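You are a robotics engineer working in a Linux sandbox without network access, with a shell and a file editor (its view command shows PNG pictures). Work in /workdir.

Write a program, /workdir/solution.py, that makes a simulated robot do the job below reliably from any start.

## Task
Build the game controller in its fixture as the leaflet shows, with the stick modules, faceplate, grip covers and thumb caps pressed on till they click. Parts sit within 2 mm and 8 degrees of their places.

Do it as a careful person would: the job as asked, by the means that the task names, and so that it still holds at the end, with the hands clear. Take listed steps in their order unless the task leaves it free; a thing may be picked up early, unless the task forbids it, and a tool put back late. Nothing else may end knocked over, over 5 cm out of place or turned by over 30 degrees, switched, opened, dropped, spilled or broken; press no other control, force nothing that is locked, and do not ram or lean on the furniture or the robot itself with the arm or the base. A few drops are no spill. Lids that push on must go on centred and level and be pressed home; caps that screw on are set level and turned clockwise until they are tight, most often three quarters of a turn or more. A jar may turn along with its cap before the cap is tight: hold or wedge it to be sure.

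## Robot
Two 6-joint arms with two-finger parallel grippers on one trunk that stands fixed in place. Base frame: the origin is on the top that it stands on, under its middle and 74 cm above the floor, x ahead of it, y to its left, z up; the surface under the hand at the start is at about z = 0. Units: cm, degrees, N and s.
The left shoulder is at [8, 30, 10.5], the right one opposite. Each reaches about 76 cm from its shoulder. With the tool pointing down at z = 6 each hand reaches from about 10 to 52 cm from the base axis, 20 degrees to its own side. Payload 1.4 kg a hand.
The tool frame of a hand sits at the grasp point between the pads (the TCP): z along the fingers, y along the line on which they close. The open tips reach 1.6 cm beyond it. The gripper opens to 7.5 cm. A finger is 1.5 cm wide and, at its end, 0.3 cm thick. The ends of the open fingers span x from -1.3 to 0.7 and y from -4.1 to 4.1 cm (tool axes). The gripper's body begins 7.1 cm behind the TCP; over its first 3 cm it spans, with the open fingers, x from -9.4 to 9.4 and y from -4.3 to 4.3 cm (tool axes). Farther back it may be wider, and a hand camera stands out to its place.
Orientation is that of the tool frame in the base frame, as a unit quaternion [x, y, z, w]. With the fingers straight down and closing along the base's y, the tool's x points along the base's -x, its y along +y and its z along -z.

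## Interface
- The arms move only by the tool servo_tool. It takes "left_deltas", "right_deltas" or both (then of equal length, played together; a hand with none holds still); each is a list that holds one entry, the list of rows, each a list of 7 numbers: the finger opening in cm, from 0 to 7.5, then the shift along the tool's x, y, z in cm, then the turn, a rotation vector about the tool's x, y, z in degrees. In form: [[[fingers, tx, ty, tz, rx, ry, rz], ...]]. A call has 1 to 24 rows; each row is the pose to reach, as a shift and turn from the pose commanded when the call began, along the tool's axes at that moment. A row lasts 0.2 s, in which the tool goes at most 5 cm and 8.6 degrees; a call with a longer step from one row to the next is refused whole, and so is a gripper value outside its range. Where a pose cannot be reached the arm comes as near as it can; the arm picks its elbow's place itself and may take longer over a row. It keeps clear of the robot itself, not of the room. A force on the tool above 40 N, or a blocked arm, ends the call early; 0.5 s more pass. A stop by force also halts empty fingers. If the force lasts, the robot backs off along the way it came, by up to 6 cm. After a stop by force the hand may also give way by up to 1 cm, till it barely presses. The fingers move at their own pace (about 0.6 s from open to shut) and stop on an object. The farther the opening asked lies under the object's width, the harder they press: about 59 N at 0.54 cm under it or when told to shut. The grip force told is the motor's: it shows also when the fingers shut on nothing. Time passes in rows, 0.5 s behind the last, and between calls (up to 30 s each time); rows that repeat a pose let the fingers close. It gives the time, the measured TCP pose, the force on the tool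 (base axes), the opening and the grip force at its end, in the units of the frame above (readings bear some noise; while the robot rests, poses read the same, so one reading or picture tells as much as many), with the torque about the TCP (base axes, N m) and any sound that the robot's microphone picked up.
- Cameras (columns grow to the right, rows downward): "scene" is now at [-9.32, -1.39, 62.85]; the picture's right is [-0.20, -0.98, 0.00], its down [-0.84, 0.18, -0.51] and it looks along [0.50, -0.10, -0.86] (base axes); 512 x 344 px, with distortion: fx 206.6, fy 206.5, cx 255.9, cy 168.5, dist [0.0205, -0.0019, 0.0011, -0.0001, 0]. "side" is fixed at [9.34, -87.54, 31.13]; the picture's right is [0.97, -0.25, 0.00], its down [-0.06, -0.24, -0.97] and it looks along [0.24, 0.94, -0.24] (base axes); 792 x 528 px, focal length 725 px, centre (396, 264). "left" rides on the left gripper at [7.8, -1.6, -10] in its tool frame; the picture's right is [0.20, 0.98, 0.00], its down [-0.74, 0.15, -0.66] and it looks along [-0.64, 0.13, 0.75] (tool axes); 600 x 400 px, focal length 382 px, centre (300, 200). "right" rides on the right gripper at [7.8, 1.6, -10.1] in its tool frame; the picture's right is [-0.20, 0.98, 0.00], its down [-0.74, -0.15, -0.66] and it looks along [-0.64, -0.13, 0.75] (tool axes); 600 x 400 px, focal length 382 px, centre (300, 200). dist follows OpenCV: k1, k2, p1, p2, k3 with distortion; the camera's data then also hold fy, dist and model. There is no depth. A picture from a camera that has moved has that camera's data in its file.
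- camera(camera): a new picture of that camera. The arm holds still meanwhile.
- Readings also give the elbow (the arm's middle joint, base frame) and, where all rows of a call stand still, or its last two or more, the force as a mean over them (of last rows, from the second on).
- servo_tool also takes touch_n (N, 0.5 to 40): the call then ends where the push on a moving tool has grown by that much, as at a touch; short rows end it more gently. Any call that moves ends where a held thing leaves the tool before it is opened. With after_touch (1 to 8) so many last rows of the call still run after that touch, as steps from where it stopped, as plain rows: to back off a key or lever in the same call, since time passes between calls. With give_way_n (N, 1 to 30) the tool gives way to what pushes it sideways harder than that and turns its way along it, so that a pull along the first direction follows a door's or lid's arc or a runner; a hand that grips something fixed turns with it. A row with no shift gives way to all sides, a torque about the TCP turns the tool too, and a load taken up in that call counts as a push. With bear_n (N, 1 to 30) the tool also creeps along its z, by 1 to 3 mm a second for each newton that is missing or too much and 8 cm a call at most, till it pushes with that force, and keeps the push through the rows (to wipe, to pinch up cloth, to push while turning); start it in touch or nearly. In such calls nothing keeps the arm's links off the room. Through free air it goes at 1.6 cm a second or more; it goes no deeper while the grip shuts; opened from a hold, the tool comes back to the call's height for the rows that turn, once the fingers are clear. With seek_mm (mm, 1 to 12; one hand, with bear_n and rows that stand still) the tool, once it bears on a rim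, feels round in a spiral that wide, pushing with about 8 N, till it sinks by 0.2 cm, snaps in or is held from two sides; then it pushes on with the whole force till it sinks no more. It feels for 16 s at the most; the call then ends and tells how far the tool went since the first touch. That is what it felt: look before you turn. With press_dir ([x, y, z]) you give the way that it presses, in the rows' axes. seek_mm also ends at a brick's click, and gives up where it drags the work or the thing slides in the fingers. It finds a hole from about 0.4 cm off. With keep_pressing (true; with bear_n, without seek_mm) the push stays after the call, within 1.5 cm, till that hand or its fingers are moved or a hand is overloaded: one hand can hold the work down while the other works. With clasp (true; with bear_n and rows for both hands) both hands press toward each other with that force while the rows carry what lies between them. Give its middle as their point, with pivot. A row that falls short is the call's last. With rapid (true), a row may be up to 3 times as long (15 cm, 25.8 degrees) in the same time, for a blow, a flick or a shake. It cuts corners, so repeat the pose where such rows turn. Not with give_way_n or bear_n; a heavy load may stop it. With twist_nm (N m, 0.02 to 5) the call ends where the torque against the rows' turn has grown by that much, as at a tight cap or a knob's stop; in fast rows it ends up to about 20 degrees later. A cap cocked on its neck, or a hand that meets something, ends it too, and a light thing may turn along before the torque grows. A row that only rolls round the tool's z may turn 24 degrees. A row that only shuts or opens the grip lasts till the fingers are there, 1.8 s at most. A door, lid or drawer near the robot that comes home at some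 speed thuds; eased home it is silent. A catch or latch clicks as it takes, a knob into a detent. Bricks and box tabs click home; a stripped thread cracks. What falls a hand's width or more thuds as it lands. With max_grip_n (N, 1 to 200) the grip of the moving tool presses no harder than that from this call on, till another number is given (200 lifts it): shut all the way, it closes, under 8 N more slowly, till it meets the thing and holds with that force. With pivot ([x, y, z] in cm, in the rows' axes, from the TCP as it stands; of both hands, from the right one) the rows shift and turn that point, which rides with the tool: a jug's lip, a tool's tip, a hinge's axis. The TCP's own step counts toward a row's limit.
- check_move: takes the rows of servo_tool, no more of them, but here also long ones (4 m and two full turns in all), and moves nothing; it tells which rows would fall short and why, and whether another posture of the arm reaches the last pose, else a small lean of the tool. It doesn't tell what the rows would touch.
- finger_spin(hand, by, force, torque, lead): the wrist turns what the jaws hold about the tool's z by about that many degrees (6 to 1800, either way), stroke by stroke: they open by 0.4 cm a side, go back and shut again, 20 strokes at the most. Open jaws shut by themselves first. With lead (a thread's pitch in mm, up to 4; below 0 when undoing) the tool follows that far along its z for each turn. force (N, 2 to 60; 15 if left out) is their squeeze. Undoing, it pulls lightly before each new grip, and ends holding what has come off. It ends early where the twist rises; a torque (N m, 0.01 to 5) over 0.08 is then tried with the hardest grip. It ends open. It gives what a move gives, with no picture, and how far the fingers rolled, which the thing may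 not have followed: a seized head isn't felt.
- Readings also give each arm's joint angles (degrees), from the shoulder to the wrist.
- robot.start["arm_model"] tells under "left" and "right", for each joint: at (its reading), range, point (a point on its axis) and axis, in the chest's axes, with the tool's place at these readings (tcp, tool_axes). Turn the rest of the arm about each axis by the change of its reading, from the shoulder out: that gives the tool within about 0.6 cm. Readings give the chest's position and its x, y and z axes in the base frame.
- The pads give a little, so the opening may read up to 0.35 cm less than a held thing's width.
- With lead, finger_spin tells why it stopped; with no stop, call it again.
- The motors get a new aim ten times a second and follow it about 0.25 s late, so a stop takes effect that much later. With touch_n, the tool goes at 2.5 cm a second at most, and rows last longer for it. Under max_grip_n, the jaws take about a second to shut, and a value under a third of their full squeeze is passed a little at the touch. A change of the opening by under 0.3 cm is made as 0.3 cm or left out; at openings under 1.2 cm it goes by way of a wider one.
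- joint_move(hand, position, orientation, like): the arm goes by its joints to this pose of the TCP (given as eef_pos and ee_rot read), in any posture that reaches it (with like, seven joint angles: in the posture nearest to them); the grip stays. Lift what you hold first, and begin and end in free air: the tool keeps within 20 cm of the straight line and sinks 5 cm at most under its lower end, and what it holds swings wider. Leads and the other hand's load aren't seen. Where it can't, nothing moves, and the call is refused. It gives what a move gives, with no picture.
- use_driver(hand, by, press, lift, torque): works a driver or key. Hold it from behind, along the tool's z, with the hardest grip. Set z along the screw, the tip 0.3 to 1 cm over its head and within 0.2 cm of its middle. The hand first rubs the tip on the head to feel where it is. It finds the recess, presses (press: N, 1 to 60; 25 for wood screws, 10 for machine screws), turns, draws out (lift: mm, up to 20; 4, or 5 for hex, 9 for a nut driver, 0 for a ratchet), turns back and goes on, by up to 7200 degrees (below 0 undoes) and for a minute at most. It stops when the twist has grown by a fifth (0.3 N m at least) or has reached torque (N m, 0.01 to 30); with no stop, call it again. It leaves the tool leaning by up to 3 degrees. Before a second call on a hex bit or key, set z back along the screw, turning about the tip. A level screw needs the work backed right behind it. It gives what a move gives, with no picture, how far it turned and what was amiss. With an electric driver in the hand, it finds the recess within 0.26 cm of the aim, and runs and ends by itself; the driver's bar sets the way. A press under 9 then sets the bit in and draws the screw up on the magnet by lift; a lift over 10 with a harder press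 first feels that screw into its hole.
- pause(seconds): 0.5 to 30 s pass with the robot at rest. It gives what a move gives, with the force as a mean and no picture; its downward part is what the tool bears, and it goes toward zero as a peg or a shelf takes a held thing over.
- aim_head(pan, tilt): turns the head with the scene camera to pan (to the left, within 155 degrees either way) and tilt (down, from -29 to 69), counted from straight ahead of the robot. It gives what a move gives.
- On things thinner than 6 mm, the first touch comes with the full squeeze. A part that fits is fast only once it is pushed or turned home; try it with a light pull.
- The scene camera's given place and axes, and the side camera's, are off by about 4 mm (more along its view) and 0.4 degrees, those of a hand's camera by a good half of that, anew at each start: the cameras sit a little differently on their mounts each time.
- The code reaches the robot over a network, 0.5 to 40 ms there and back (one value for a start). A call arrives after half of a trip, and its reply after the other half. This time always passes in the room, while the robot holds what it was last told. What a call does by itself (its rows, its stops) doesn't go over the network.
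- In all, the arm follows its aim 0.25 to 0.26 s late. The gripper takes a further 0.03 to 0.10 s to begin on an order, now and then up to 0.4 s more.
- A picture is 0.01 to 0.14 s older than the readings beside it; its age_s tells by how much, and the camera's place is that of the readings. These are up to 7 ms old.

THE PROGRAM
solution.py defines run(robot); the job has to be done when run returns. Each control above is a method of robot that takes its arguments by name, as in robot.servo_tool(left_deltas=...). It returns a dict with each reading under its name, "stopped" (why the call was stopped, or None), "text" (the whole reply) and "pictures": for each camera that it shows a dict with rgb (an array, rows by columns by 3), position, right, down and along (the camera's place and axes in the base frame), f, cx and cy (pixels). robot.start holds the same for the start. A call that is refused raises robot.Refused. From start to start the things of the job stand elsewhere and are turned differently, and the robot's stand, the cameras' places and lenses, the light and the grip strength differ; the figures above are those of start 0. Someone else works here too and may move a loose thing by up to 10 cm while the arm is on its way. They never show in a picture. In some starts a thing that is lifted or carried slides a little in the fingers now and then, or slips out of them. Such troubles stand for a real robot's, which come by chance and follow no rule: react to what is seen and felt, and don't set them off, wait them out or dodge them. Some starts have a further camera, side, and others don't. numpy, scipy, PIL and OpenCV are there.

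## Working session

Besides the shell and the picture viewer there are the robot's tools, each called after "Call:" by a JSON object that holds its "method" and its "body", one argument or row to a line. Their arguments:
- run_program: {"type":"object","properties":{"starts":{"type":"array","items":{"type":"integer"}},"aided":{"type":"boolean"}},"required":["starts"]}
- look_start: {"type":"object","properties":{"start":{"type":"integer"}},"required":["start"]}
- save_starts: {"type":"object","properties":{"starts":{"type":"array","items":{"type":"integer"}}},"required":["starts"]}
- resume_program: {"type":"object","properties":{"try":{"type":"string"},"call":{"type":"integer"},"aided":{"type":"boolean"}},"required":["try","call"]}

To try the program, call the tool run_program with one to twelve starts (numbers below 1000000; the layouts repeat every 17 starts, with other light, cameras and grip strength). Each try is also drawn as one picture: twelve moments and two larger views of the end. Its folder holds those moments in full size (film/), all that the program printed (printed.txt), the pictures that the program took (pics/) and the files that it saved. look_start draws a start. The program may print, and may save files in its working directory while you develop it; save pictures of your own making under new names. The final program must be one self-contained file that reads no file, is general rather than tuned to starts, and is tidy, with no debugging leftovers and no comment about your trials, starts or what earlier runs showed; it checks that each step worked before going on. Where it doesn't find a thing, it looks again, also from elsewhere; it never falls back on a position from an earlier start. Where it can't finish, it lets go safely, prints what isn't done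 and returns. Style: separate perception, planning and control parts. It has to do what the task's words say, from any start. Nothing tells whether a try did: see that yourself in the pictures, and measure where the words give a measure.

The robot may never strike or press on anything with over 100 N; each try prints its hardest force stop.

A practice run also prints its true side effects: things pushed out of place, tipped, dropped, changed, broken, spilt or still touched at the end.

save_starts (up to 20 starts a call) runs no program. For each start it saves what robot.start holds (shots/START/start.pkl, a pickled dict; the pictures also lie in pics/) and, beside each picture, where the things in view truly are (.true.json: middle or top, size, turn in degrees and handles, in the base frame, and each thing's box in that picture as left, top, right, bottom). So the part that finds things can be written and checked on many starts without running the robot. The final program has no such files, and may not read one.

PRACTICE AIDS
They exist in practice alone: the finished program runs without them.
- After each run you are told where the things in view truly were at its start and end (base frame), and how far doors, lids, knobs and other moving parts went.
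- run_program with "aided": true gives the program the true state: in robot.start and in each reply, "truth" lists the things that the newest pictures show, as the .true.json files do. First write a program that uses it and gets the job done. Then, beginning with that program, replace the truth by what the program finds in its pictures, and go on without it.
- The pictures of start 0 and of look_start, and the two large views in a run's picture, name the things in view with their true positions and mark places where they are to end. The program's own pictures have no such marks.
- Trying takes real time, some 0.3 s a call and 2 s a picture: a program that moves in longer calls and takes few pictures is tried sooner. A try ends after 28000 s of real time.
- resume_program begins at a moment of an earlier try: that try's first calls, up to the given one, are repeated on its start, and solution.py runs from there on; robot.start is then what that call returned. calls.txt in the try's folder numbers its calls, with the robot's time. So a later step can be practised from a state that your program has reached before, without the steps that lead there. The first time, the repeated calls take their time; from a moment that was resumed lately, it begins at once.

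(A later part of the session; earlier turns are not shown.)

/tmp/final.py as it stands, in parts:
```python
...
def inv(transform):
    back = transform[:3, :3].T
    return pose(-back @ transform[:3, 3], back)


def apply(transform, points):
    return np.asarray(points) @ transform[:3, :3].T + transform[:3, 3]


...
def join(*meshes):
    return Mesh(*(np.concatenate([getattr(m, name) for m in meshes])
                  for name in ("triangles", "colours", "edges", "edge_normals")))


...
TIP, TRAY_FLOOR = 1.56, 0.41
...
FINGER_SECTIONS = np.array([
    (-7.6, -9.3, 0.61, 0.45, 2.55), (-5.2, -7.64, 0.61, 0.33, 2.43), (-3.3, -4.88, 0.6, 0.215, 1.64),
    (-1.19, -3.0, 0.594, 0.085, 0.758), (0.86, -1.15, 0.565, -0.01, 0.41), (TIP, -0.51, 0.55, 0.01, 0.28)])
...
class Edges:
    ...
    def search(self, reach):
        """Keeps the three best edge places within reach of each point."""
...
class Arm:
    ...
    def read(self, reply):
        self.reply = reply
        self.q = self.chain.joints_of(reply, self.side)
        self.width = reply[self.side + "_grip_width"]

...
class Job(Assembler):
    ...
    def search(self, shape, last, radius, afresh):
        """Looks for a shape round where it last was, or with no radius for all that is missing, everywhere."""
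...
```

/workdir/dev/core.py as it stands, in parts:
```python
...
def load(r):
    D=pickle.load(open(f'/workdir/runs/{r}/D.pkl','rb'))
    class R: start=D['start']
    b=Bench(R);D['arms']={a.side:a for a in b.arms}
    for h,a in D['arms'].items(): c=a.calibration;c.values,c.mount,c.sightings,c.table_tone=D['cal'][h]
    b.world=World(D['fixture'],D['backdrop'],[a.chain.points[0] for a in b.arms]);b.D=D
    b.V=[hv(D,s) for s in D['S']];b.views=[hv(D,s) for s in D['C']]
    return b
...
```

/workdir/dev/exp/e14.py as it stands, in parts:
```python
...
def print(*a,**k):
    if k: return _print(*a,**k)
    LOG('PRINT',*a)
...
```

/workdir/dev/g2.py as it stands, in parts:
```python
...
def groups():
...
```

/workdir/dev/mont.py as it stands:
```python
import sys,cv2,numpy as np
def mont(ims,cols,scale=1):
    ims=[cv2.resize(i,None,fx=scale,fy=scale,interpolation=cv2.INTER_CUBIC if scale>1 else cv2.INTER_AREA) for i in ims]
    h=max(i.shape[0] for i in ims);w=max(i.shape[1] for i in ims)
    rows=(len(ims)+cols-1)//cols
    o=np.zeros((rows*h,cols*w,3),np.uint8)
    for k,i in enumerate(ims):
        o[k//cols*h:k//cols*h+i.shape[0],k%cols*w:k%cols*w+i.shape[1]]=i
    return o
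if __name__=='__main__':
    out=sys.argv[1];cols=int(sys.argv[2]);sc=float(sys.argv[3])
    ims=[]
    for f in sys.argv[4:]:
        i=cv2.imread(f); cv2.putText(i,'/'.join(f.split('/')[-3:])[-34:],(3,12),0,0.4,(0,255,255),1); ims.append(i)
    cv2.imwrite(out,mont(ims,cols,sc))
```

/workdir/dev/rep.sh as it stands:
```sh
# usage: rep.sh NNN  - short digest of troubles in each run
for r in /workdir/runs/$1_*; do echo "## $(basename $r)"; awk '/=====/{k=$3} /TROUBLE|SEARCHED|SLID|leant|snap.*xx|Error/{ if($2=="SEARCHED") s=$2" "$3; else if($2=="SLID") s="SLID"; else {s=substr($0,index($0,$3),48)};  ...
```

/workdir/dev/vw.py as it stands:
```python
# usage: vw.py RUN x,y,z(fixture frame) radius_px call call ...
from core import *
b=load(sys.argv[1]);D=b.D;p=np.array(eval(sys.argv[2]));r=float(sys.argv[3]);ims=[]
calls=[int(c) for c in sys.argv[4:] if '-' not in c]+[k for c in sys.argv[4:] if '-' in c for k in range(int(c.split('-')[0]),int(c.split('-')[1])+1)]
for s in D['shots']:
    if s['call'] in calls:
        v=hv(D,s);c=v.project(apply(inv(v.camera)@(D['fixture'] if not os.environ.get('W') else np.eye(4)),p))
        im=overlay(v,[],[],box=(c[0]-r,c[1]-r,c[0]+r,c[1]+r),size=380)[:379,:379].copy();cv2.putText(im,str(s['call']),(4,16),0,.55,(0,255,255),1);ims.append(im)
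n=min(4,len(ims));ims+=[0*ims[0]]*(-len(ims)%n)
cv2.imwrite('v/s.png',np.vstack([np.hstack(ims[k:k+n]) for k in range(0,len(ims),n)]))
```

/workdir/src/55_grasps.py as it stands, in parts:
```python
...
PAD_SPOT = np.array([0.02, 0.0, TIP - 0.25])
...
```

Call:
{"method": "run_program", "body": {
  "starts": [1039,1044,1045,1048,1070,1054]
}}

```text
start 1039: the program ran to its end; ended at 1440 s after 1187 calls; force stops 0; side effects: none; picture: runs/050_start1039/film.png
truly, at the start (base frame, cm): battery pack middle [13.1, 6.0, 0.5], turned 175.0 degrees; main circuit board middle [41.6, 7.2, 1.8], turned -90.0 degrees; rumble motor middle [19.3, 8.5, 0.7], turned -59.0 degrees; shoulder button middle [17.0, -20.3, 0.8], turned 124.0 degrees; rumble motor middle [41.0, 20.2, 0.7], turned -75.0 degrees; shoulder button middle [48.3, -1.7, 0.8], turned -51.0 degrees; yellow face button middle [43.2, -15.1, 0.9], turned -99.0 degrees; red face button middle [26.2, -47.5, 1.3], turned 12.0 degrees; blue face button middle [15.3, -41.9, 0.9], turned 74.0 degrees; green face button middle [31.2, -42.7, 1.3], turned 89.0 degrees; direction pad middle [46.7, -9.3, 1.0], turned -107.0 degrees; centre button middle [15.9, -51.2, 0.8], turned 99.0 degrees; white faceplate middle [40.9, -39.2, 1.5], turned -90.0 degrees; orange stick module middle [62.1, -1.1, 1.1], turned 152.0 degrees; orange thumb cap middle [20.8, -8.0, 0.9], turned -170.0 degrees; left grip cover middle [26.4, -0.2, 1.4], turned 37.0 degrees
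truly, at the end (base frame, cm): battery pack middle [32.7, -16.1, 2.0], turned 89.0 degrees; main circuit board middle [32.9, -16.1, 3.0], turned -90.0 degrees; rumble motor middle [28.7, -9.6, 2.9], turned -90.0 degrees; shoulder button middle [36.2, -12.1, 2.8], turned -90.0 degrees; rumble motor middle [28.7, -22.5, 2.9], turned -90.0 degrees; shoulder button middle [36.2, -20.0, 2.8], turned -90.0 degrees; yellow face button middle [34.6, -21.4, 4.4], turned 34.0 degrees; red face button middle [33.4, -22.6, 4.4], turned 24.0 degrees; blue face button middle [32.2, -21.4, 4.4], turned 60.0 degrees; green face button middle [33.4, -20.2, 4.4], turned 141.0 degrees; direction pad middle [33.4, -10.8, 4.5], turned -90.0 degrees; centre button middle [34.5, -16.1, 4.3], turned -90.0 degrees; white faceplate middle [33.2, -16.1, 3.8], turned -90.0 degrees; orange stick module middle [32.1, -14.1, 3.8], turned -90.0 degrees; orange thumb cap middle [32.1, -14.0, 5.0], turned -127.0 degrees; left grip cover middle [28.4, -9.8, 3.7], turned -91.0 degrees
done
873 791 MB

start 1044: the program ran to its end; ended at 900 s after 749 calls; force stops 0; side effects: none; picture: runs/050_start1044/film.png
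truly, at the start (base frame, cm): battery pack middle [23.4, 20.1, 0.5], turned -112.0 degrees; main circuit board middle [41.6, 7.2, 1.8], turned -90.0 degrees; rumble motor middle [44.0, -11.4, 0.7], turned 77.0 degrees; shoulder button middle [16.8, -3.0, 0.8], turned 57.0 degrees; rumble motor middle [35.2, 24.4, 0.7], turned 95.0 degrees; shoulder button middle [25.5, 26.2, 0.8], turned 25.0 degrees; yellow face button middle [53.8, -43.4, 0.9], turned -63.0 degrees; blue face button middle [47.3, -17.7, 0.9], turned -63.0 degrees; green face button middle [29.6, -30.7, 1.3], turned 128.0 degrees; direction pad middle [36.6, -53.0, 1.0], turned -82.0 degrees; centre button middle [16.6, -29.6, 0.8], turned 73.0 degrees; white faceplate middle [40.9, -39.2, 1.5], turned -90.0 degrees; orange stick module middle [19.8, -9.5, 1.1], turned -16.0 degrees; orange thumb cap middle [42.2, -25.0, 0.9], turned -176.0 degrees; left grip cover middle [53.6, 11.6, 1.0], turned 129.0 degrees; purple stick module middle [31.7, 8.8, 1.5], turned 126.0 degrees
truly, at the end (base frame, cm): battery pack middle [33.2, -15.9, 2.6], turned 93.0 degrees; main circuit board middle [41.6, 7.2, 1.8], turned -90.0 degrees; rumble motor middle [28.8, -9.7, 3.3], turned -89.0 degrees; shoulder button middle [16.8, -3.0, 0.8], turned 57.0 degrees; rumble motor middle [29.4, -22.6, 3.5], turned -87.0 degrees; shoulder button middle [25.5, 26.2, 0.8], turned 25.0 degrees; yellow face button middle [53.8, -43.4, 0.9], turned -63.0 degrees; red face button middle [15.6, -16.7, 0.9], turned 61.0 degrees; blue face button middle [47.3, -17.7, 0.9], turned -63.0 degrees; green face button middle [29.6, -30.7, 1.3], turned 128.0 degrees; direction pad middle [36.6, -53.0, 1.0], turned -82.0 degrees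; centre button middle [16.6, -29.6, 0.8], turned 73.0 degrees; white faceplate middle [40.9, -39.2, 1.5], turned -90.0 degrees; orange stick module middle [19.8, -9.5, 1.1], turned -16.0 degrees; orange thumb cap middle [42.2, -25.0, 0.9], turned -176.0 degrees; left grip cover middle [53.6, 11.6, 1.0], turned 129.0 degrees
2 the battery pack could not be seated
521 631 MB

start 1045: the program ran to its end; ended at 2241 s after 1975 calls; force stops 0; side effects: none; picture: runs/050_start1045/film.png
truly, at the start (base frame, cm): battery pack middle [36.2, 15.2, 0.5], turned 178.0 degrees; main circuit board middle [36.6, 32.2, 1.8], turned -90.0 degrees; rumble motor middle [42.5, 16.6, 0.7], turned -51.0 degrees; shoulder button middle [31.1, 20.9, 0.8], turned 110.0 degrees; rumble motor middle [10.2, 15.8, 0.7], turned 101.0 degrees; shoulder button middle [44.9, 23.8, 0.8], turned -5.0 degrees; yellow face button middle [38.6, 4.7, 0.9], turned -142.0 degrees; red face button middle [7.5, 1.4, 0.9], turned 96.0 degrees; green face button middle [16.1, -20.6, 0.9], turned 136.0 degrees; direction pad middle [19.4, -9.7, 1.4], turned 22.0 degrees; centre button middle [26.2, -3.4, 0.8], turned 16.0 degrees; white faceplate middle [35.9, -14.2, 1.5], turned -90.0 degrees; orange stick module middle [12.8, 26.1, 1.1], turned -9.0 degrees; orange thumb cap middle [12.9, -7.1, 0.9], turned 124.0 degrees; left grip cover middle [48.6, 37.2, 1.0], turned 73.0 degrees; purple stick module middle [43.2, 5.2, 1.1], turned -62.0 degrees
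truly, at the end (base frame, cm): battery pack middle [27.7, 9.1, 2.0], turned -90.0 degrees; main circuit board middle [27.9, 9.1, 3.0], turned -90.0 degrees; rumble motor middle [23.8, 2.6, 2.9], turned -90.0 degrees; shoulder button middle [31.2, 13.1, 2.8], turned -90.0 degrees; rumble motor middle [23.7, 15.6, 2.9], turned -90.0 degrees; shoulder button middle [31.2, 5.1, 2.8], turned -90.0 degrees; yellow face button middle [29.6, 3.8, 4.4], turned -159.0 degrees; red face button middle [28.4, 2.6, 4.4], turned -85.0 degrees; blue face button middle [27.2, 3.8, 4.4], turned -128.0 degrees; green face button middle [28.4, 5.0, 4.4], turned -73.0 degrees; direction pad middle [28.4, 14.4, 4.5], turned -89.0 degrees; centre button middle [29.6, 9.1, 4.3], turned -90.0 degrees; white faceplate middle [28.3, 9.1, 3.8], turned -90.0 degrees; orange stick module middle [27.1, 11.1, 3.8], turned -89.0 degrees; orange thumb cap middle [27.1, 11.2, 5.0], turned 9.0 degrees; left grip cover middle [23.4, 15.2, 3.7], turned -90.0 degrees
done
1246 967 MB

start 1048: the program ran to its end; ended at 1792 s after 1462 calls; force stops 0; side effects: none; picture: runs/050_start1048/film.png
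truly, at the start (base frame, cm): battery pack middle [30.4, 32.1, 0.9], turned 171.0 degrees; main circuit board middle [41.6, 27.2, 1.8], turned -90.0 degrees; rumble motor middle [16.9, 31.3, 0.7], turned -149.0 degrees; shoulder button middle [16.8, 17.3, 0.8], turned 162.0 degrees; rumble motor middle [15.3, 23.3, 0.7], turned -77.0 degrees; shoulder button middle [27.7, -7.9, 0.8], turned 74.0 degrees; yellow face button middle [12.4, -16.0, 0.9], turned -78.0 degrees; red face button middle [14.0, -24.6, 0.9], turned 28.0 degrees; blue face button middle [26.8, -26.4, 1.3], turned -2.0 degrees; green face button middle [19.9, -22.0, 0.9], turned -120.0 degrees; direction pad middle [10.3, -10.9, 1.0], turned 19.0 degrees; centre button middle [48.4, -25.4, 0.8], turned 138.0 degrees; white faceplate middle [40.0, -18.0, 1.5], turned 83.0 degrees; orange stick module middle [17.3, 9.4, 1.1], turned 36.0 degrees; orange thumb cap middle [52.8, -31.4, 0.9], turned 89.0 degrees; left grip cover middle [56.2, 28.4, 1.0], turned -143.0 degrees
truly, at the end (base frame, cm): battery pack middle [32.6, 3.9, 2.0], turned 90.0 degrees; main circuit board middle [32.9, 3.9, 3.0], turned -90.0 degrees; rumble motor middle [28.7, 10.4, 2.9], turned -90.0 degrees; shoulder button middle [36.2, 7.9, 2.8], turned -90.0 degrees; rumble motor middle [28.6, -2.5, 2.9], turned -90.0 degrees; shoulder button middle [36.2, -0.1, 2.8], turned -90.0 degrees; yellow face button middle [34.5, -1.4, 4.4], turned -123.0 degrees; red face button middle [33.3, -2.6, 4.4], turned 133.0 degrees; blue face button middle [32.1, -1.4, 4.4], turned 12.0 degrees; green face button middle [33.3, -0.2, 4.4], turned -91.0 degrees; direction pad middle [33.4, 9.2, 4.5], turned -90.0 degrees; centre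 button middle [34.6, 3.9, 4.3], turned -89.0 degrees; white faceplate middle [33.2, 4.0, 3.8], turned -90.0 degrees; orange stick module middle [32.0, 5.9, 3.8], turned -89.0 degrees; orange thumb cap middle [32.0, 6.0, 5.0], turned 146.0 degrees; left grip cover middle [28.4, 10.1, 3.7], turned -90.0 degrees
done
1014 915 MB

start 1070: the program ran to its end; ended at 1648 s after 1505 calls; force stops 0; side effects: none; picture: runs/050_start1070/film.png
truly, at the start (base frame, cm): battery pack middle [30.7, 13.8, 0.9], turned -56.0 degrees; main circuit board middle [41.0, 11.9, 1.8], turned -91.0 degrees; rumble motor middle [19.6, 25.5, 0.7], turned 169.0 degrees; shoulder button middle [49.2, -5.9, 0.8], turned 150.0 degrees; rumble motor middle [10.1, 15.8, 0.7], turned -73.0 degrees; shoulder button middle [37.5, 26.8, 0.8], turned 59.0 degrees; yellow face button middle [22.6, -21.1, 0.9], turned 22.0 degrees; blue face button middle [47.2, -20.1, 0.9], turned -143.0 degrees; green face button middle [20.4, -45.5, 0.9], turned -46.0 degrees; direction pad middle [12.6, -23.2, 1.0], turned -130.0 degrees; centre button middle [17.3, -26.6, 0.8], turned -148.0 degrees; white faceplate middle [40.9, -34.2, 1.5], turned -90.0 degrees; orange stick module middle [19.2, 13.3, 1.1], turned -78.0 degrees; orange thumb cap middle [18.5, -23.2, 0.9], turned 8.0 degrees; left grip cover middle [43.3, 29.4, 1.0], turned 120.0 degrees; purple stick module middle [43.5, -19.8, 1.1], turned -166.0 degrees
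truly, at the end (base frame, cm): battery pack middle [32.7, -11.0, 2.0], turned -91.0 degrees; main circuit board middle [32.9, -11.1, 3.0], turned -90.0 degrees; rumble motor middle [28.7, -4.6, 2.9], turned -90.0 degrees; shoulder button middle [36.2, -15.1, 2.8], turned -90.0 degrees; rumble motor middle [28.6, -17.6, 2.9], turned -91.0 degrees; shoulder button middle [36.2, -7.1, 2.8], turned -90.0 degrees; yellow face button middle [34.6, -16.4, 4.4], turned 22.0 degrees; red face button middle [33.4, -17.6, 4.4], turned 149.0 degrees; blue face button middle [32.2, -16.4, 4.4], turned -69.0 degrees; green face button middle [33.4, -15.2, 4.4], turned -2.0 degrees; direction pad middle [33.4, -5.8, 4.5], turned 90.0 degrees; centre button middle [34.6, -11.1, 4.3], turned 90.0 degrees; white faceplate middle [33.2, -11.1, 3.8], turned -90.0 degrees; orange stick module middle [32.1, -9.1, 3.8], turned -90.0 degrees; orange thumb cap middle [32.1, -9.0, 5.0], turned -21.0 degrees; left grip cover middle [28.4, -4.8, 3.7], turned -90.0 degrees
done
1010 847 MB

start 1054: the program ran to its end; ended at 1465 s after 1236 calls; force stops 0; side effects: none; picture: runs/050_start1054/film.png
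truly, at the start (base frame, cm): battery pack middle [43.4, -12.3, 0.5], turned -24.0 degrees; main circuit board middle [41.6, 17.2, 1.8], turned -90.0 degrees; rumble motor middle [19.7, 21.7, 0.7], turned 141.0 degrees; shoulder button middle [41.1, 28.2, 1.1], turned -147.0 degrees; rumble motor middle [26.4, 32.1, 0.7], turned 128.0 degrees; shoulder button middle [50.0, 6.1, 0.8], turned 97.0 degrees; yellow face button middle [42.1, -2.3, 0.9], turned -110.0 degrees; red face button middle [20.4, -33.1, 0.9], turned -147.0 degrees; blue face button middle [31.4, -22.1, 1.3], turned 135.0 degrees; green face button middle [30.3, -28.2, 1.3], turned 12.0 degrees; direction pad middle [43.0, -6.2, 1.0], turned 174.0 degrees; centre button middle [45.0, -17.5, 0.8], turned 21.0 degrees; white faceplate middle [40.9, -29.2, 1.5], turned -90.0 degrees; orange stick module middle [46.7, -0.8, 1.1], turned -163.0 degrees; orange thumb cap middle [18.0, -6.2, 0.9], turned 178.0 degrees; left grip cover middle [33.8, 20.7, 1.4], turned 116.0 degrees
truly, at the end (base frame, cm): battery pack middle [32.7, -6.0, 2.0], turned -90.0 degrees; main circuit board middle [32.9, -6.1, 3.0], turned -90.0 degrees; rumble motor middle [28.6, -12.6, 2.9], turned -90.0 degrees; shoulder button middle [36.2, -10.0, 2.8], turned -90.0 degrees; rumble motor middle [28.7, 0.5, 2.9], turned -90.0 degrees; shoulder button middle [36.2, -2.1, 2.8], turned -90.0 degrees; yellow face button middle [34.5, -11.4, 4.4], turned -124.0 degrees; red face button middle [33.3, -12.5, 4.4], turned -1.0 degrees; blue face button middle [32.2, -11.3, 4.4], turned -121.0 degrees; green face button middle [33.3, -10.2, 4.4], turned 15.0 degrees; direction pad middle [33.3, -0.7, 4.5], turned 180.0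 degrees; centre button middle [34.5, -6.1, 4.3], turned 90.0 degrees; white faceplate middle [33.2, -6.0, 3.8], turned -90.0 degrees; orange stick module middle [32.0, -4.1, 3.8], turned -90.0 degrees; orange thumb cap middle [32.0, -3.9, 5.1], turned -123.0 degrees; left grip cover middle [28.4, 0.2, 3.7], turned -90.0 degrees
done
858 789 MB
```

```bash
cd /workdir; bash dev/rep.sh 050 420; awk '/===== 0 /,/===== 3 /' runs/050_start1044/log.txt | grep -v "trim\|track" | cut -c1-170 | head -70
```

```text
## 050_start1039
2@321 the battery pack is not seen where it was; 2@359 SLID; 12@896 SLID; 13@908 the right arm has no free way; 13@915 the right arm has no free way; 14@975 SLID; 15@1011 SLID; 
## 050_start1044
2@342 SLID; 2@342 SLID; 2@400 SLID; 2@445 the battery pack does not go in; 2@564 the battery pack does not go in; 2@599 SLID; 2@616 the fixture is not seen where it was; 2@624 the fixture is not seen where it was; 2@632 the fixture is not seen where it was; 2@640 the fixture is not seen where it was; 2@648 the fixture is not seen where it was; 2@656 the fixture is not seen where it was; 2@664 the fixture is not seen 
## 050_start1045
@173 the left arm has no free way; @173 the left arm has no free way; 0@178 the left arm has no free way; 0@178 the left arm has no free way; 0@240 SLID; 0@240 SLID; 0@348 the rumble motor does not go in; 1@432 SEARCHED 13; 1@466 SLID; 1@466 SLID; 1@503 SLID; 1@503 SLID; 1@553 the rumble motor does not go in; 1@593 the fixture is not seen where it was; 1@633 the fixture is not seen where it was; 2@745 the fixture is 
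## 050_start1048
0@194 the left arm has no free way; 1@306 SLID; 9@701 SEARCHED 13; 11@854 SLID; 13@954 SLID; 13@954 SLID; 15@1063 SLID; 18@1231 SLID; 18@1231 the purple thumb cap has slid too far in the fin; 18@1235 the purple thumb cap has slid too far in the fin; 18@1267 SEARCHED 13; 18@1294 the left arm has no free way; 18@1298 SEARCHED 25; 18@1368 the right arm has no free way; 18@1379 SEARCHED None; 18@1396 the fingers missed t
## 050_start1054
0@215 SLID; 1@263 SLID; 8@709 SLID; 12@884 SLID; 12@884 SLID; 12@886 SLID; 13@946 SLID; 14@958 the right arm has no free way; 14@965 the right arm has no free way; 17@1152 SLID; 17@1152 SLID; 
## 050_start1070
@176 the left arm has no free way; @178 the left arm has no free way; 1@243 the right arm has no free way; 2@310 SLID; 2@310 SLID; 5@469 SLID; 5@469 SLID; 14@1087 SLID; 15@1239 SLID; 17@1379 the right arm has no free way; 17@1409 SLID; 17@1409 SLID; 
181 ===== 0 rumble motor
188 inspect 0.7 [-0.04  0.13  0.02] 0.0
189 MOVE right 6.2 [ 44.09 -10.48   0.74] pitch 0 w 1.6  3.8 gap 17.7 0 [21.22 -3.73] 0
192 follow 0.78 [ 0.19 -0.22  0.01 -0.04 -0.09 -1.1 ] [-0.2  -0.14  4.01] 3.8
195 follow 0.78 [-0.02  0.07 -0.   -0.04 -0.04 -0.04] [-0.04  0.17  1.46] 3.8
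197 grip 1.52 1.6 26.3
198 hold 0.83 [-0.01 -0.02  0.06  0.03 -0.26 -0.08]
216 inspect 0.79 [ 0.03  0.   -0.08] 0.1
217 MOVE right 2.9 [21.32 -3.84  0.75] pitch 0 w 1.6  3.8 gap 10.2 0  0
220 follow 0.67 [-0.31  0.13  0.03  0.04  0.07  0.28] [-0.28 -0.1   3.66] 3.8
223 follow 0.68 [0.04 0.   0.03 0.01 0.08 0.05] [ 0.19 -0.11  1.77] 3.8
227 grip 1.52 1.6 25.7
228 hold 0.67 [ 0.01 -0.02  0.03  0.   -0.78 -0.29]
243 LOWERED [-0.04 -0.03  0.17 -0.3   0.79  0.27] 0.43 0.26
247 CHECK 0.78 0.75 [-0.01 -0.03  0.02  0.06 -0.86  0.25] [0.78]
247 ===== 1 rumble motor
255 inspect 0.84 [-0.06  0.04  0.02] 0.1
256 MOVE left 6.0 [35.19 25.07  0.73] pitch -10 w 1.6  3.8 gap 12.2 0 [15.23  1.78] 0
259 follow 0.84 [-0.05  0.06 -0.    0.02 -0.03  0.18] [-0.45  0.04  3.86] 3.8
261 follow 0.85 [ 0.01  0.06  0.01  0.02 -0.03  0.35] [-0.01  0.05  1.52] 3.8
264 grip 1.52 1.6 26.1
265 hold 0.89 [ 0.05  0.    0.05  0.02 -0.55 -0.08]
287 inspect 0.76 [ 0.14 -0.1  -0.12] 0.0
288 MOVE right 1.9 [15.44  1.73  0.74] pitch 0 w 1.6  3.8 gap 5.4 0  0
291 follow 0.68 [-0.12  0.19  0.03  0.05  0.01  0.11] [-0.29  0.07  3.8 ] 3.8
294 follow 0.68 [0.05 0.   0.04 0.05 0.03 0.28] [ 0.04 -0.03  1.83] 3.8
297 grip 1.52 1.6 26.0
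298 hold 0.69 [ 0.03 -0.02  0.05  0.05 -0.63 -0.11]
315 LOWERED [-0.03 -0.03  0.17 -0.54  1.54  0.11] 0.43 0.28
319 CHECK 0.78 0.74 [-0.01 -0.02  0.   -0.   -0.88  0.08] [0.78]
319 ===== 2 battery pack
327 inspect 0.89 [ 0.01  0.2  -0.02] 0.2
328 MOVE left 6.7 [23.68 20.91  0.49] pitch -20 w 4.6  6.8 gap 6.4 0  0
331 follow 0.89 [ 0.   -0.03 -0.02 -0.02  0.01 -0.34] [-1.1   0.01  3.99] 6.8
334 follow 0.89 [-0.04 -0.01  0.01 -0.13  0.07 -0.06] [-0.41  0.03  1.56] 5.8
336 grip 4.53 4.6 26.8
337 hold 0.84 [-0.06  0.01 -0.    0.38 -0.8   0.06]
342 SLID 0.78 0.89 0.23 [-0.03 -0.    0.1  -0.   -0.66  0.02]
342 SLID 0.78 0.9 0.23 [-0.03 -0.    0.1  -0.   -0.64  0.01]
359 LOWERED [-0.03 -0.04  0.38 -0.76  0.01  0.17] 0.48 0.14
382 LOWERED [-0.   -0.01  0.46 -0.85 -0.15 -0.21] 0.48 0.14
400 SLID 0.73 0.85 0.21 [ 0.02  0.   -0.04  0.   -0.22 -0.04]
400 LOWERED [ 0.02 -0.02  0.43 -0.79 -0.27 -0.25] 0.48 0.14
424 LOWERED [-0.01 -0.01  0.46 -0.61 -0.15 -0.13] 0.48 0.14
444 LOWERED [-0.03 -0.    0.48 -0.69 -0.01  0.1 ] 0.48 0.14
445 TROUBLE the battery pack does not go in
445 MISHAP 
445 PRINT Starting again on the battery pack: the battery pack does not go in
469 inspect 0.85 [ 0.14 -0.19 -0.3 ] 0.1
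470 MOVE right 3.2 [19.46  3.24  0.49] pitch 0 w 4.6  6.8 gap 5.8 0  0
473 follow 0.88 [-0.01  0.13  0.07  0.34 -0.07  0.12] [-0.25  0.16  4.03] 6.8
476 follow 0.87 [ 0.07 -0.    0.03  0.41 -0.06 -0.07] [-0.3  -0.03  1.67] 5.8
481 grip 4.53 4.6 26.2
482 hold 0.9 [ 0.03 -0.02 -0.09 -0.2  -1.24 -0.19]
497 LOWERED [-0.01 -0.02  0.42 -0.18  0.78 -0.17] 0.48 0.21
514 LOWERED [-0.04  0.01  0.46 -0.07  0.74  0.02] 0.48 0.21
527 LOWERED [-0.03 -0.01  0.48 -0.14  0.7   0.1 ] 0.48 0.22
545 LOWERED [-0.03  0.    0.48 -0.02  0.73  0.24] 0.48 0.22
563 LOWERED [-0.03 -0.01  0.48 -0.03  0.83  0.3 ] 0.48 0.22
564 TROUBLE the battery pack does not go in
564 MISHAP 
564 PRINT Starting again on the battery pack: the battery pack does not go in
584 inspect 0.91 [ 0.06 -0.02 -0.23] 0.0
585 MOVE right 7.2 [ 34.26 -40.32   0.88] pitch 0 w 4.6  6.8 gap 14.6 0  0
588 follow 0.89 [ 0.05  0.08  0.08  0.27 -0.26  0.09] [-0.27 -0.    3.61] 6.8
590 follow 0.91 [ 0.    0.04  0.02  0.27 -0.24  0.17] [-0.24 -0.09  1.55] 6.8
594 grip 4.53 4.6 26.2
595 hold 0.93 [ 0.11 -0.02  0.03 -0.17 -1.61 -0.01]
599 SLID 0.83 0.95 0.17 [ 0.03 -0.   -0.02 -0.02 -2.35 -0.02]
612 LOWERED [-0.04 -0.02  0.32  0.17  0.48 -0.  ] 0.48 0.25
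```

```bash
cd /workdir; awk '$1>=595 && $1<=640' runs/050_start1044/log.txt | cut -c1-150 | head -30; cd dev; python3 - <<'E'
import pickle
D=pickle.load(open('../runs/050_start1044/D.pkl','rb'))
print([s['call'] for s in D['shots'] if s['call']>335])
E
python3 vw.py 050_start1044 "(0.4,0,2)" 130 351 359 382 444 497 563 599 612 616 624 632 640; grep -n "BATTERY\|battery" ../src/2*.py
```

```text
595 hold 0.93 [ 0.11 -0.02  0.03 -0.17 -1.61 -0.01]
599 SLID 0.83 0.95 0.17 [ 0.03 -0.   -0.02 -0.02 -2.35 -0.02]
599 track 0.83
601 track 0.93
601 trim [ 2.2  1.4 -0.6  0.  -0.5  0.3]
602 trim [-1.7 -2.5 -0.3 -0.1 -0.1  0.1]
603 trim [ 2.7  1.2  0.4 -0.  -0.2  0.2]
604 trim [-0.6  0.4  0.4 -0.1 -0.1  0.2]
605 track 0.93
605 trim [-0.9  0.6  0.4 -0.1 -0.   0.2]
606 trim [ 0.4 -0.4  0.3 -0.2 -0.1 -0.1]
607 track 0.93
607 trim [-0.4 -0.1  0.3 -0.2 -0.1 -0. ]
612 track 0.89
612 LOWERED [-0.04 -0.02  0.32  0.17  0.48 -0.  ] 0.48 0.25
616 TROUBLE the fixture is not seen where it was
616 MISHAP 
616 PRINT Starting again on the battery pack: the fixture is not seen where it was
624 inspect 0.66 [ 0.42 -0.47  0.54] 8.4
624 TROUBLE the fixture is not seen where it was
624 MISHAP 
624 PRINT Starting again on the battery pack: the fixture is not seen where it was
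632 inspect 0.63 [ 0.77 -0.17  0.22] 10.5
632 TROUBLE the fixture is not seen where it was
632 MISHAP 
632 PRINT Starting again on the battery pack: the fixture is not seen where it was
640 inspect 0.53 [ 0.83 -0.45 -0.06] 6.0
640 TROUBLE the fixture is not seen where it was
640 MISHAP 
640 PRINT Starting again on the battery pack: the fixture is not seen where it was
[337, 342, 344, 349, 354, 359, 361, 363, 368, 373, 375, 382, 384, 386, 391, 393, 400, 402, 404, 409, 414, 417, 424, 426, 428, 433, 437, 444, 449, 466, 469, 473, 476, 482, 486, 488, 490, 497, 499, 501, 505, 507, 514, 516, 518, 520, 527, 529, 531, 536, 538, 545, 547, 549, 553, 556, 563, 568, 581, 584, 588, 590, 595, 599, 601, 605, 607, 612, 616, 621, 624, 629, 632, 637, 640, 645, 648, 653, 656, 661, 664, 669, 672, 676, 689, 694, 697, 703, 707, 713, 720, 723, 729, 736, 743]
../src/20_models.py:65:def battery_mesh():
../src/25_parts.py:97:BATTERY = Shape("battery pack", battery_mesh(), 2, [(0, 0, 90, 4.6, (0.45, 0.55, 0.65), 0), (0, 0, 0, 3.0, (0.45, 0.55, 0.65), 0)], plain=True)
../src/25_parts.py:150:        Step(BATTERY, flat(1.341, 0, 1.547), 0.48, 0.25),
```

View /workdir/dev/v/s.png

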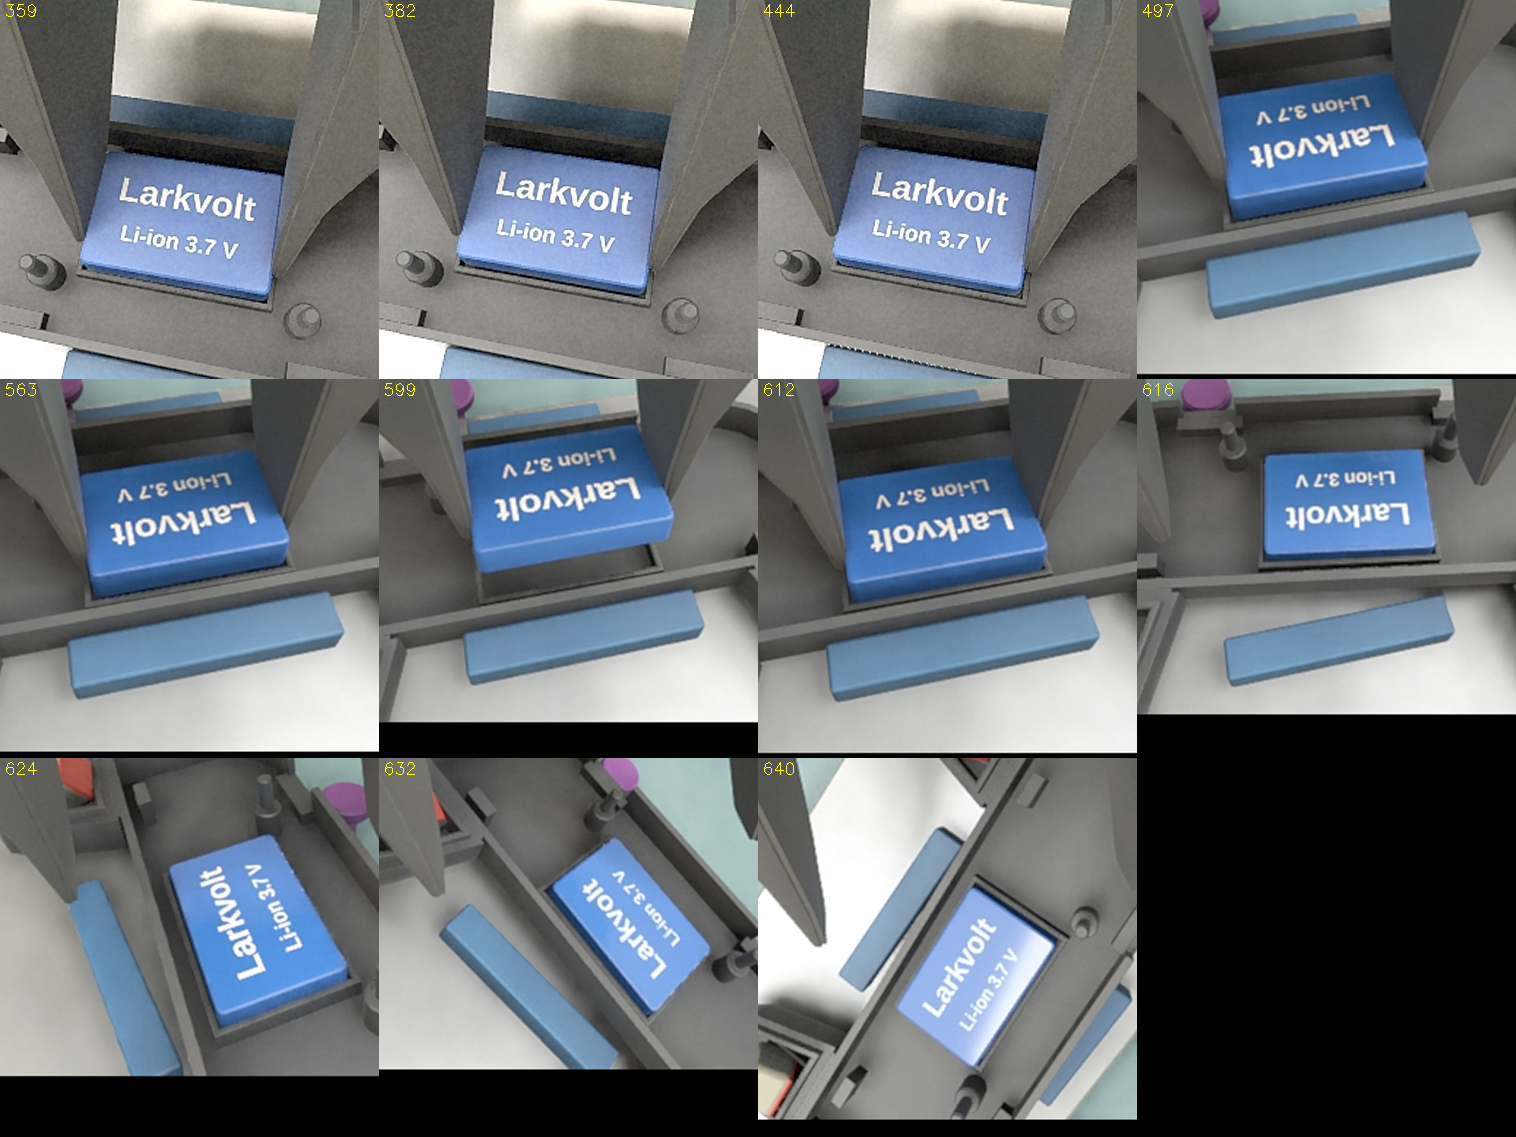

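```bash
cd /workdir/dev; cat > /tmp/bs.py <<'E'
import glob,re
rows=[]
for f in sorted(glob.glob('/workdir/runs/0[345]*/log.txt')):
    t=open(f).read();m=re.search(r'===== 2 battery.*?(===== 3|\Z)',t,re.S)
    if not m: continue
    cur=None;mv=None
    for l in m[0].split('\n'):
        if ' MOVE ' in l: mv=re.search(r'MOVE (\w+).*pitch (-?\d+) w ([\d.]+)',l).groups()
        if ' grip ' in l and mv: cur=[f.split('/')[3],mv,[]];rows.append(cur)
        if 'LOWERED' in l and cur:
            v=re.findall(r'-?[\d.]+',l.split('LOWERED')[1]);cur[2].append(f"{v[2]}/{v[7] if len(v)>7 else '?'}")
for w in ('4.6','3.0'):
    print(w)
    for r in rows:
        if r[1][2]==w and r[2]: print('  ',r[0],r[1][0][0],r[1][1],' '.join(r[2]))
E
python3 /tmp/bs.py; sed -n 1,64p ../src/20_models.py
```

```text
4.6
   033_start53 r 0 0.18/0.
   033_start61 l 10 0.2/0.
   033_start67 l 10 0.58/0. 0.55/0.03 0.3/-0.02
   033_start74 l 0 0.37/0. 0.2/0.02
   033_start82 r 0 0.29/0.
   033_start85 r 0 0.2/0.
   037_start102 r 0 0.22/?
   037_start69 l -20 0.51/? 0.51/? 0.5/? 0.62/? 0.54/?
   037_start69 r 0 0.31/?
   037_start70 r 0 0.29/?
   037_start71 l 0 0.3/?
   037_start78 l 10 0.31/?
   037_start84 l 20 0.21/?
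   040_start101 r 10 0.21/0.11
   040_start75 l -20 0.37/0.54
   040_start76 l 0 0.23/0.05
   040_start79 l 0 0.14/0.05
   040_start87 r 0 0.13/0.09
   040_start90 r 20 0.19/0.09
   042_start1 l -20 0.54/0.18 0.51/0.17 0.55/0.18 0.43/0.15 0.45/0.15
   042_start1 r 10 0.23/0.13
   042_start17 r 0 0.26/0.14
   042_start21 l 0 0.28/0.11
   042_start3 l 0 0.34/0.21
   042_start6 l 0 0.27/0.07
   042_start9 l 10 0.23/0.04
   046_start1020 r 0 0.1/0.06
   048_start1026 l 0 0.18/0.04
   048_start1029 r 0 0.15/0.03
   048_start1030 l 10 0.21/0.1
   048_start1053 r 0 0.25/0.33
   049_start1032 r 0 0.17/0.11
   049_start1033 l 0 0.21/0.09
   050_start1039 r 20 0.29/0.08
   050_start1044 l -20 0.38/0.14 0.46/0.14 0.43/0.14 0.46/0.14 0.48/0.14
   050_start1044 r 0 0.42/0.21 0.46/0.21 0.48/0.22 0.48/0.22 0.48/0.22
   050_start1044 r 0 0.32/0.25
   050_start1045 r -20 0.38/0.12 0.42/0.12 0.49/0.13 0.48/0.13 0.48/0.13
   050_start1045 r 20 0.21/0.04
   050_start1048 l 0 0.14/0.07
   050_start1054 r 0 0.27/0.17
   050_start1070 l 20 0.2/0.05
3.0
# =====================================================================================
# The things: shapes of the fingers, the fixture and the parts
# The fixture's frame lies on the table, x toward the shoulder buttons and y to the left.
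# =====================================================================================

TABLE = np.array([95.0, 125.0, 125.0])
STEEL, BLOCK, SHELL, FINGER = (138, 142, 135), (55, 90, 125), (56, 59, 58), (45, 45, 45)
ORANGE, PURPLE, POLISHED, MIRRORED_TABLE = (160, 85, 32), (88, 55, 100), (140, 142, 128), (95, 115, 110)
TIP, TRAY_FLOOR = 1.56, 0.41

# The shut finger on the tool's +y side, in sections: z, then from x to x and from y to y.
FINGER_SECTIONS = np.array([
    (-7.6, -9.3, 0.61, 0.45, 2.55), (-5.2, -7.64, 0.61, 0.33, 2.43), (-3.3, -4.88, 0.6, 0.215, 1.64),
    (-1.19, -3.0, 0.594, 0.085, 0.758), (0.86, -1.15, 0.565, -0.01, 0.41), (TIP, -0.51, 0.55, 0.01, 0.28)])
FINGERTIPS = np.c_[rect(-0.51, 0.55, -0.28, 0.28), np.full(4, TIP + 0.15)]
ONE_FINGER = loft([(rect(*sides), z) for z, *sides in FINGER_SECTIONS], FINGER)


def fingers(opening):
    return both_sides(ONE_FINGER.moved(flat(y=opening / 2)))


def body_outline(front, back, half_width, radius, flare):
    corner = arc(back - radius, half_width - radius, radius, 0, 88, 7)
    return np.vstack([corner, [(front, half_width + flare), (front, -half_width - flare)], corner[::-1] * (1, -1)])


def grip_outline():
    root = -1.073
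    return np.array([(root, 7.882), (root, 4.403), (-3.922, 5.286), (-4.541, 5.738), (-4.829, 6.454),
                     (-4.693, 7.202), (-4.183, 7.770), (-3.444, 7.986)])


def fixture_mesh():
    deck, floor, rim, blocks = 1.207, 1.547, 2.731, 2.106
    front, back, half, radius, wall = -0.945, 4.747, 7.776, 2.400, 0.244
    notch_in, notch_out, pin_x, pin_y, seat, grip_floor, lip = 3.153, 4.838, 3.146, 3.195, 2.451, 2.257, 0.254
    plate = prism(rect(-6.088, 6.763, *both(9.921)), 0, deck, TABLE, top_colour=STEEL)
    upper = plate.edges[:, :, 2].min(1) > 0.5
    plate.edges, plate.edge_normals = plate.edges[upper], plate.edge_normals[upper]
    outer, inner = (body_outline(front + d, back - d, half - d, radius - d, 0.098) for d in (0, wall))
    walls = np.vstack([[(back, notch_out)], outer, [(back, -notch_out), (back - wall, -notch_out)],
                       inner[::-1], [(back - wall, notch_out)]])
    grip, hollow = grip_outline(), lip + 0.177
    side = join(prism(rect(-0.727, 1.222, 7.958, 8.964), deck, blocks, BLOCK),
                prism(rect(4.100, back, 2.999, 4.993), floor, 2.019, SHELL),
                post(0.381, floor, seat, SHELL, pin_x, pin_y), post(0.171, seat, 3.585, SHELL, pin_x, pin_y),
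                prism(rect(-0.349, 0.040, 5.101, 6.089), floor, 2.538, SHELL),
                loft([(inset(grip, 0.351), deck), (grip, 1.653), (grip, rim)], SHELL, [inset(grip, hollow)]),
                frame(inset(grip, lip), hollow - lip, rim, 3.031, SHELL),
                prism(inset(grip, lip + 0.1), deck, grip_floor, (48, 50, 50)),
                frame(rect(-3.160, -1.441, 5.528, 7.455), 0.131, grip_floor, 2.691, SHELL),
                prism(rect(-1.12, -0.89, 4.55, 7.77), deck, rim, SHELL))
    return join(plate, both_sides(side), prism(walls, floor, rim, SHELL),
                prism(rect(-2.030, -1.022, *both(2.968)), deck, blocks, BLOCK),
                prism(rect(4.815, 5.813, *both(2.171)), deck, blocks, BLOCK),
                prism(rect(back - wall, back, *both(notch_in)), floor, rim, SHELL),
                loft([(inner, deck), (outer, floor)], SHELL, top_colour=(48, 50, 50)),
                frame(rect(-0.349, 3.031, *both(2.487)), 0.143, floor, 2.029, SHELL))


FIXTURE = fixture_mesh()
```

```bash
cd /workdir/dev; cat > _a.py <<'E'
from core import *
def fine(opening):
    P=[]
    for z in np.arange(TIP,-2.5,-0.05):
        back, front, inner, outer = (np.interp(z, FINGER_SECTIONS[:, 0], c) for c in FINGER_SECTIONS.T[1:])
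        P+=[(x,y+opening/2,z) for x in np.arange(back,front,.04) for y in (inner,outer)]
    P=np.array(P);return np.vstack([P,P*(1,-1,1)])
for r,calls in (('050_start1044',(359,444,497,563,612)),('050_start1045',None),('042_start1',None),('048_start1026',None),('050_start1054',None),('049_start1032',None),('042_start17',None),('050_start1039',None),('048_start1053',None)):
    b=load(r);D=b.D
    if not calls:
        t=open(f'../runs/{r}/log.txt').read();calls=[int(l.split()[0]) for l in re.search(r'===== 2 battery.*?(===== 3|\Z)',t,re.S)[0].split('\n') if 'LOWERED' in l];calls=sorted({calls[0],calls[-1]})
    for c in calls:
        h=[h for h in D['holds'] if h['call']==c and h['kind']=='track'][0]
        T=inv(h['fixture'])@h['camera']@inv(h['mount']);o=[]
        for op in (4.53,5.1):
            P=apply(T,fine(op));Q=np.c_[P[:,0],np.abs(P[:,1]),P[:,2]]
            rad=np.hypot(Q[:,0]-3.146,Q[:,1]-3.195)
            d=np.minimum(np.hypot(np.maximum(rad-.171,0),np.maximum(Q[:,2]-3.585,0)),np.hypot(np.maximum(rad-.381,0),np.maximum(Q[:,2]-2.451,0)))
            o.append(d.min())
        P=apply(T,fine(4.53))
        print(r,c,'tool x dir',T[:3,0].round(2),'pad',apply(T,PAD_SPOT).round(2),'lowest over rim %.2f'%(P[:,2].min()-2.029),'pin gap',np.round(o,2))
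E
python3 _a.py
```

```text
050_start1044 359 tool x dir [ 0.93 -0.    0.36] pad [1.68 0.03 2.61] lowest over rim 0.14 pin gap [0.73 0.6 ]
050_start1044 444 tool x dir [ 0.93 -0.    0.37] pad [ 1.67 -0.01  2.61] lowest over rim 0.14 pin gap [0.74 0.61]
050_start1044 497 tool x dir [-1.    0.01  0.04] pad [ 1.04 -0.01  2.53] lowest over rim 0.21 pin gap [0.28 0.08]
050_start1044 563 tool x dir [-1.   -0.    0.04] pad [ 1.06 -0.    2.53] lowest over rim 0.22 pin gap [0.26 0.08]
050_start1044 612 tool x dir [-1.    0.    0.08] pad [ 1.09 -0.01  2.57] lowest over rim 0.25 pin gap [0.23 0.03]
050_start1045 962 tool x dir [0.92 0.01 0.39] pad [ 1.53 -0.04  2.61] lowest over rim 0.12 pin gap [0.83 0.72]
050_start1045 1103 tool x dir [-0.95  0.01 -0.33] pad [ 1.64 -0.01  2.51] lowest over rim 0.05 pin gap [0.43 0.24]
042_start1 405 tool x dir [0.93 0.01 0.38] pad [1.6  0.09 2.68] lowest over rim 0.18 pin gap [0.78 0.67]
042_start1 668 tool x dir [-0.99  0.01 -0.13] pad [ 1.56 -0.02  2.49] lowest over rim 0.13 pin gap [0.27 0.05]
048_start1026 403 tool x dir [-1.    0.01  0.06] pad [0.91 0.04 2.4 ] lowest over rim 0.04 pin gap [0.21 0.04]
050_start1054 315 tool x dir [-1.    0.01  0.04] pad [ 1.03 -0.01  2.5 ] lowest over rim 0.17 pin gap [0.25 0.05]
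049_start1032 403 tool x dir [-0.99  0.01  0.11] pad [ 1.03 -0.01  2.46] lowest over rim 0.11 pin gap [0.18 0.  ]
042_start17 361 tool x dir [-1.   -0.01  0.05] pad [ 1.04 -0.02  2.48] lowest over rim 0.14 pin gap [0.23 0.04]
050_start1039 362 tool x dir [-0.95 -0.   -0.31] pad [1.52 0.02 2.57] lowest over rim 0.09 pin gap [0.46 0.32]
048_start1053 462 tool x dir [-1.    0.    0.03] pad [ 1.   -0.07  2.65] lowest over rim 0.33 pin gap [0.35 0.23]
```

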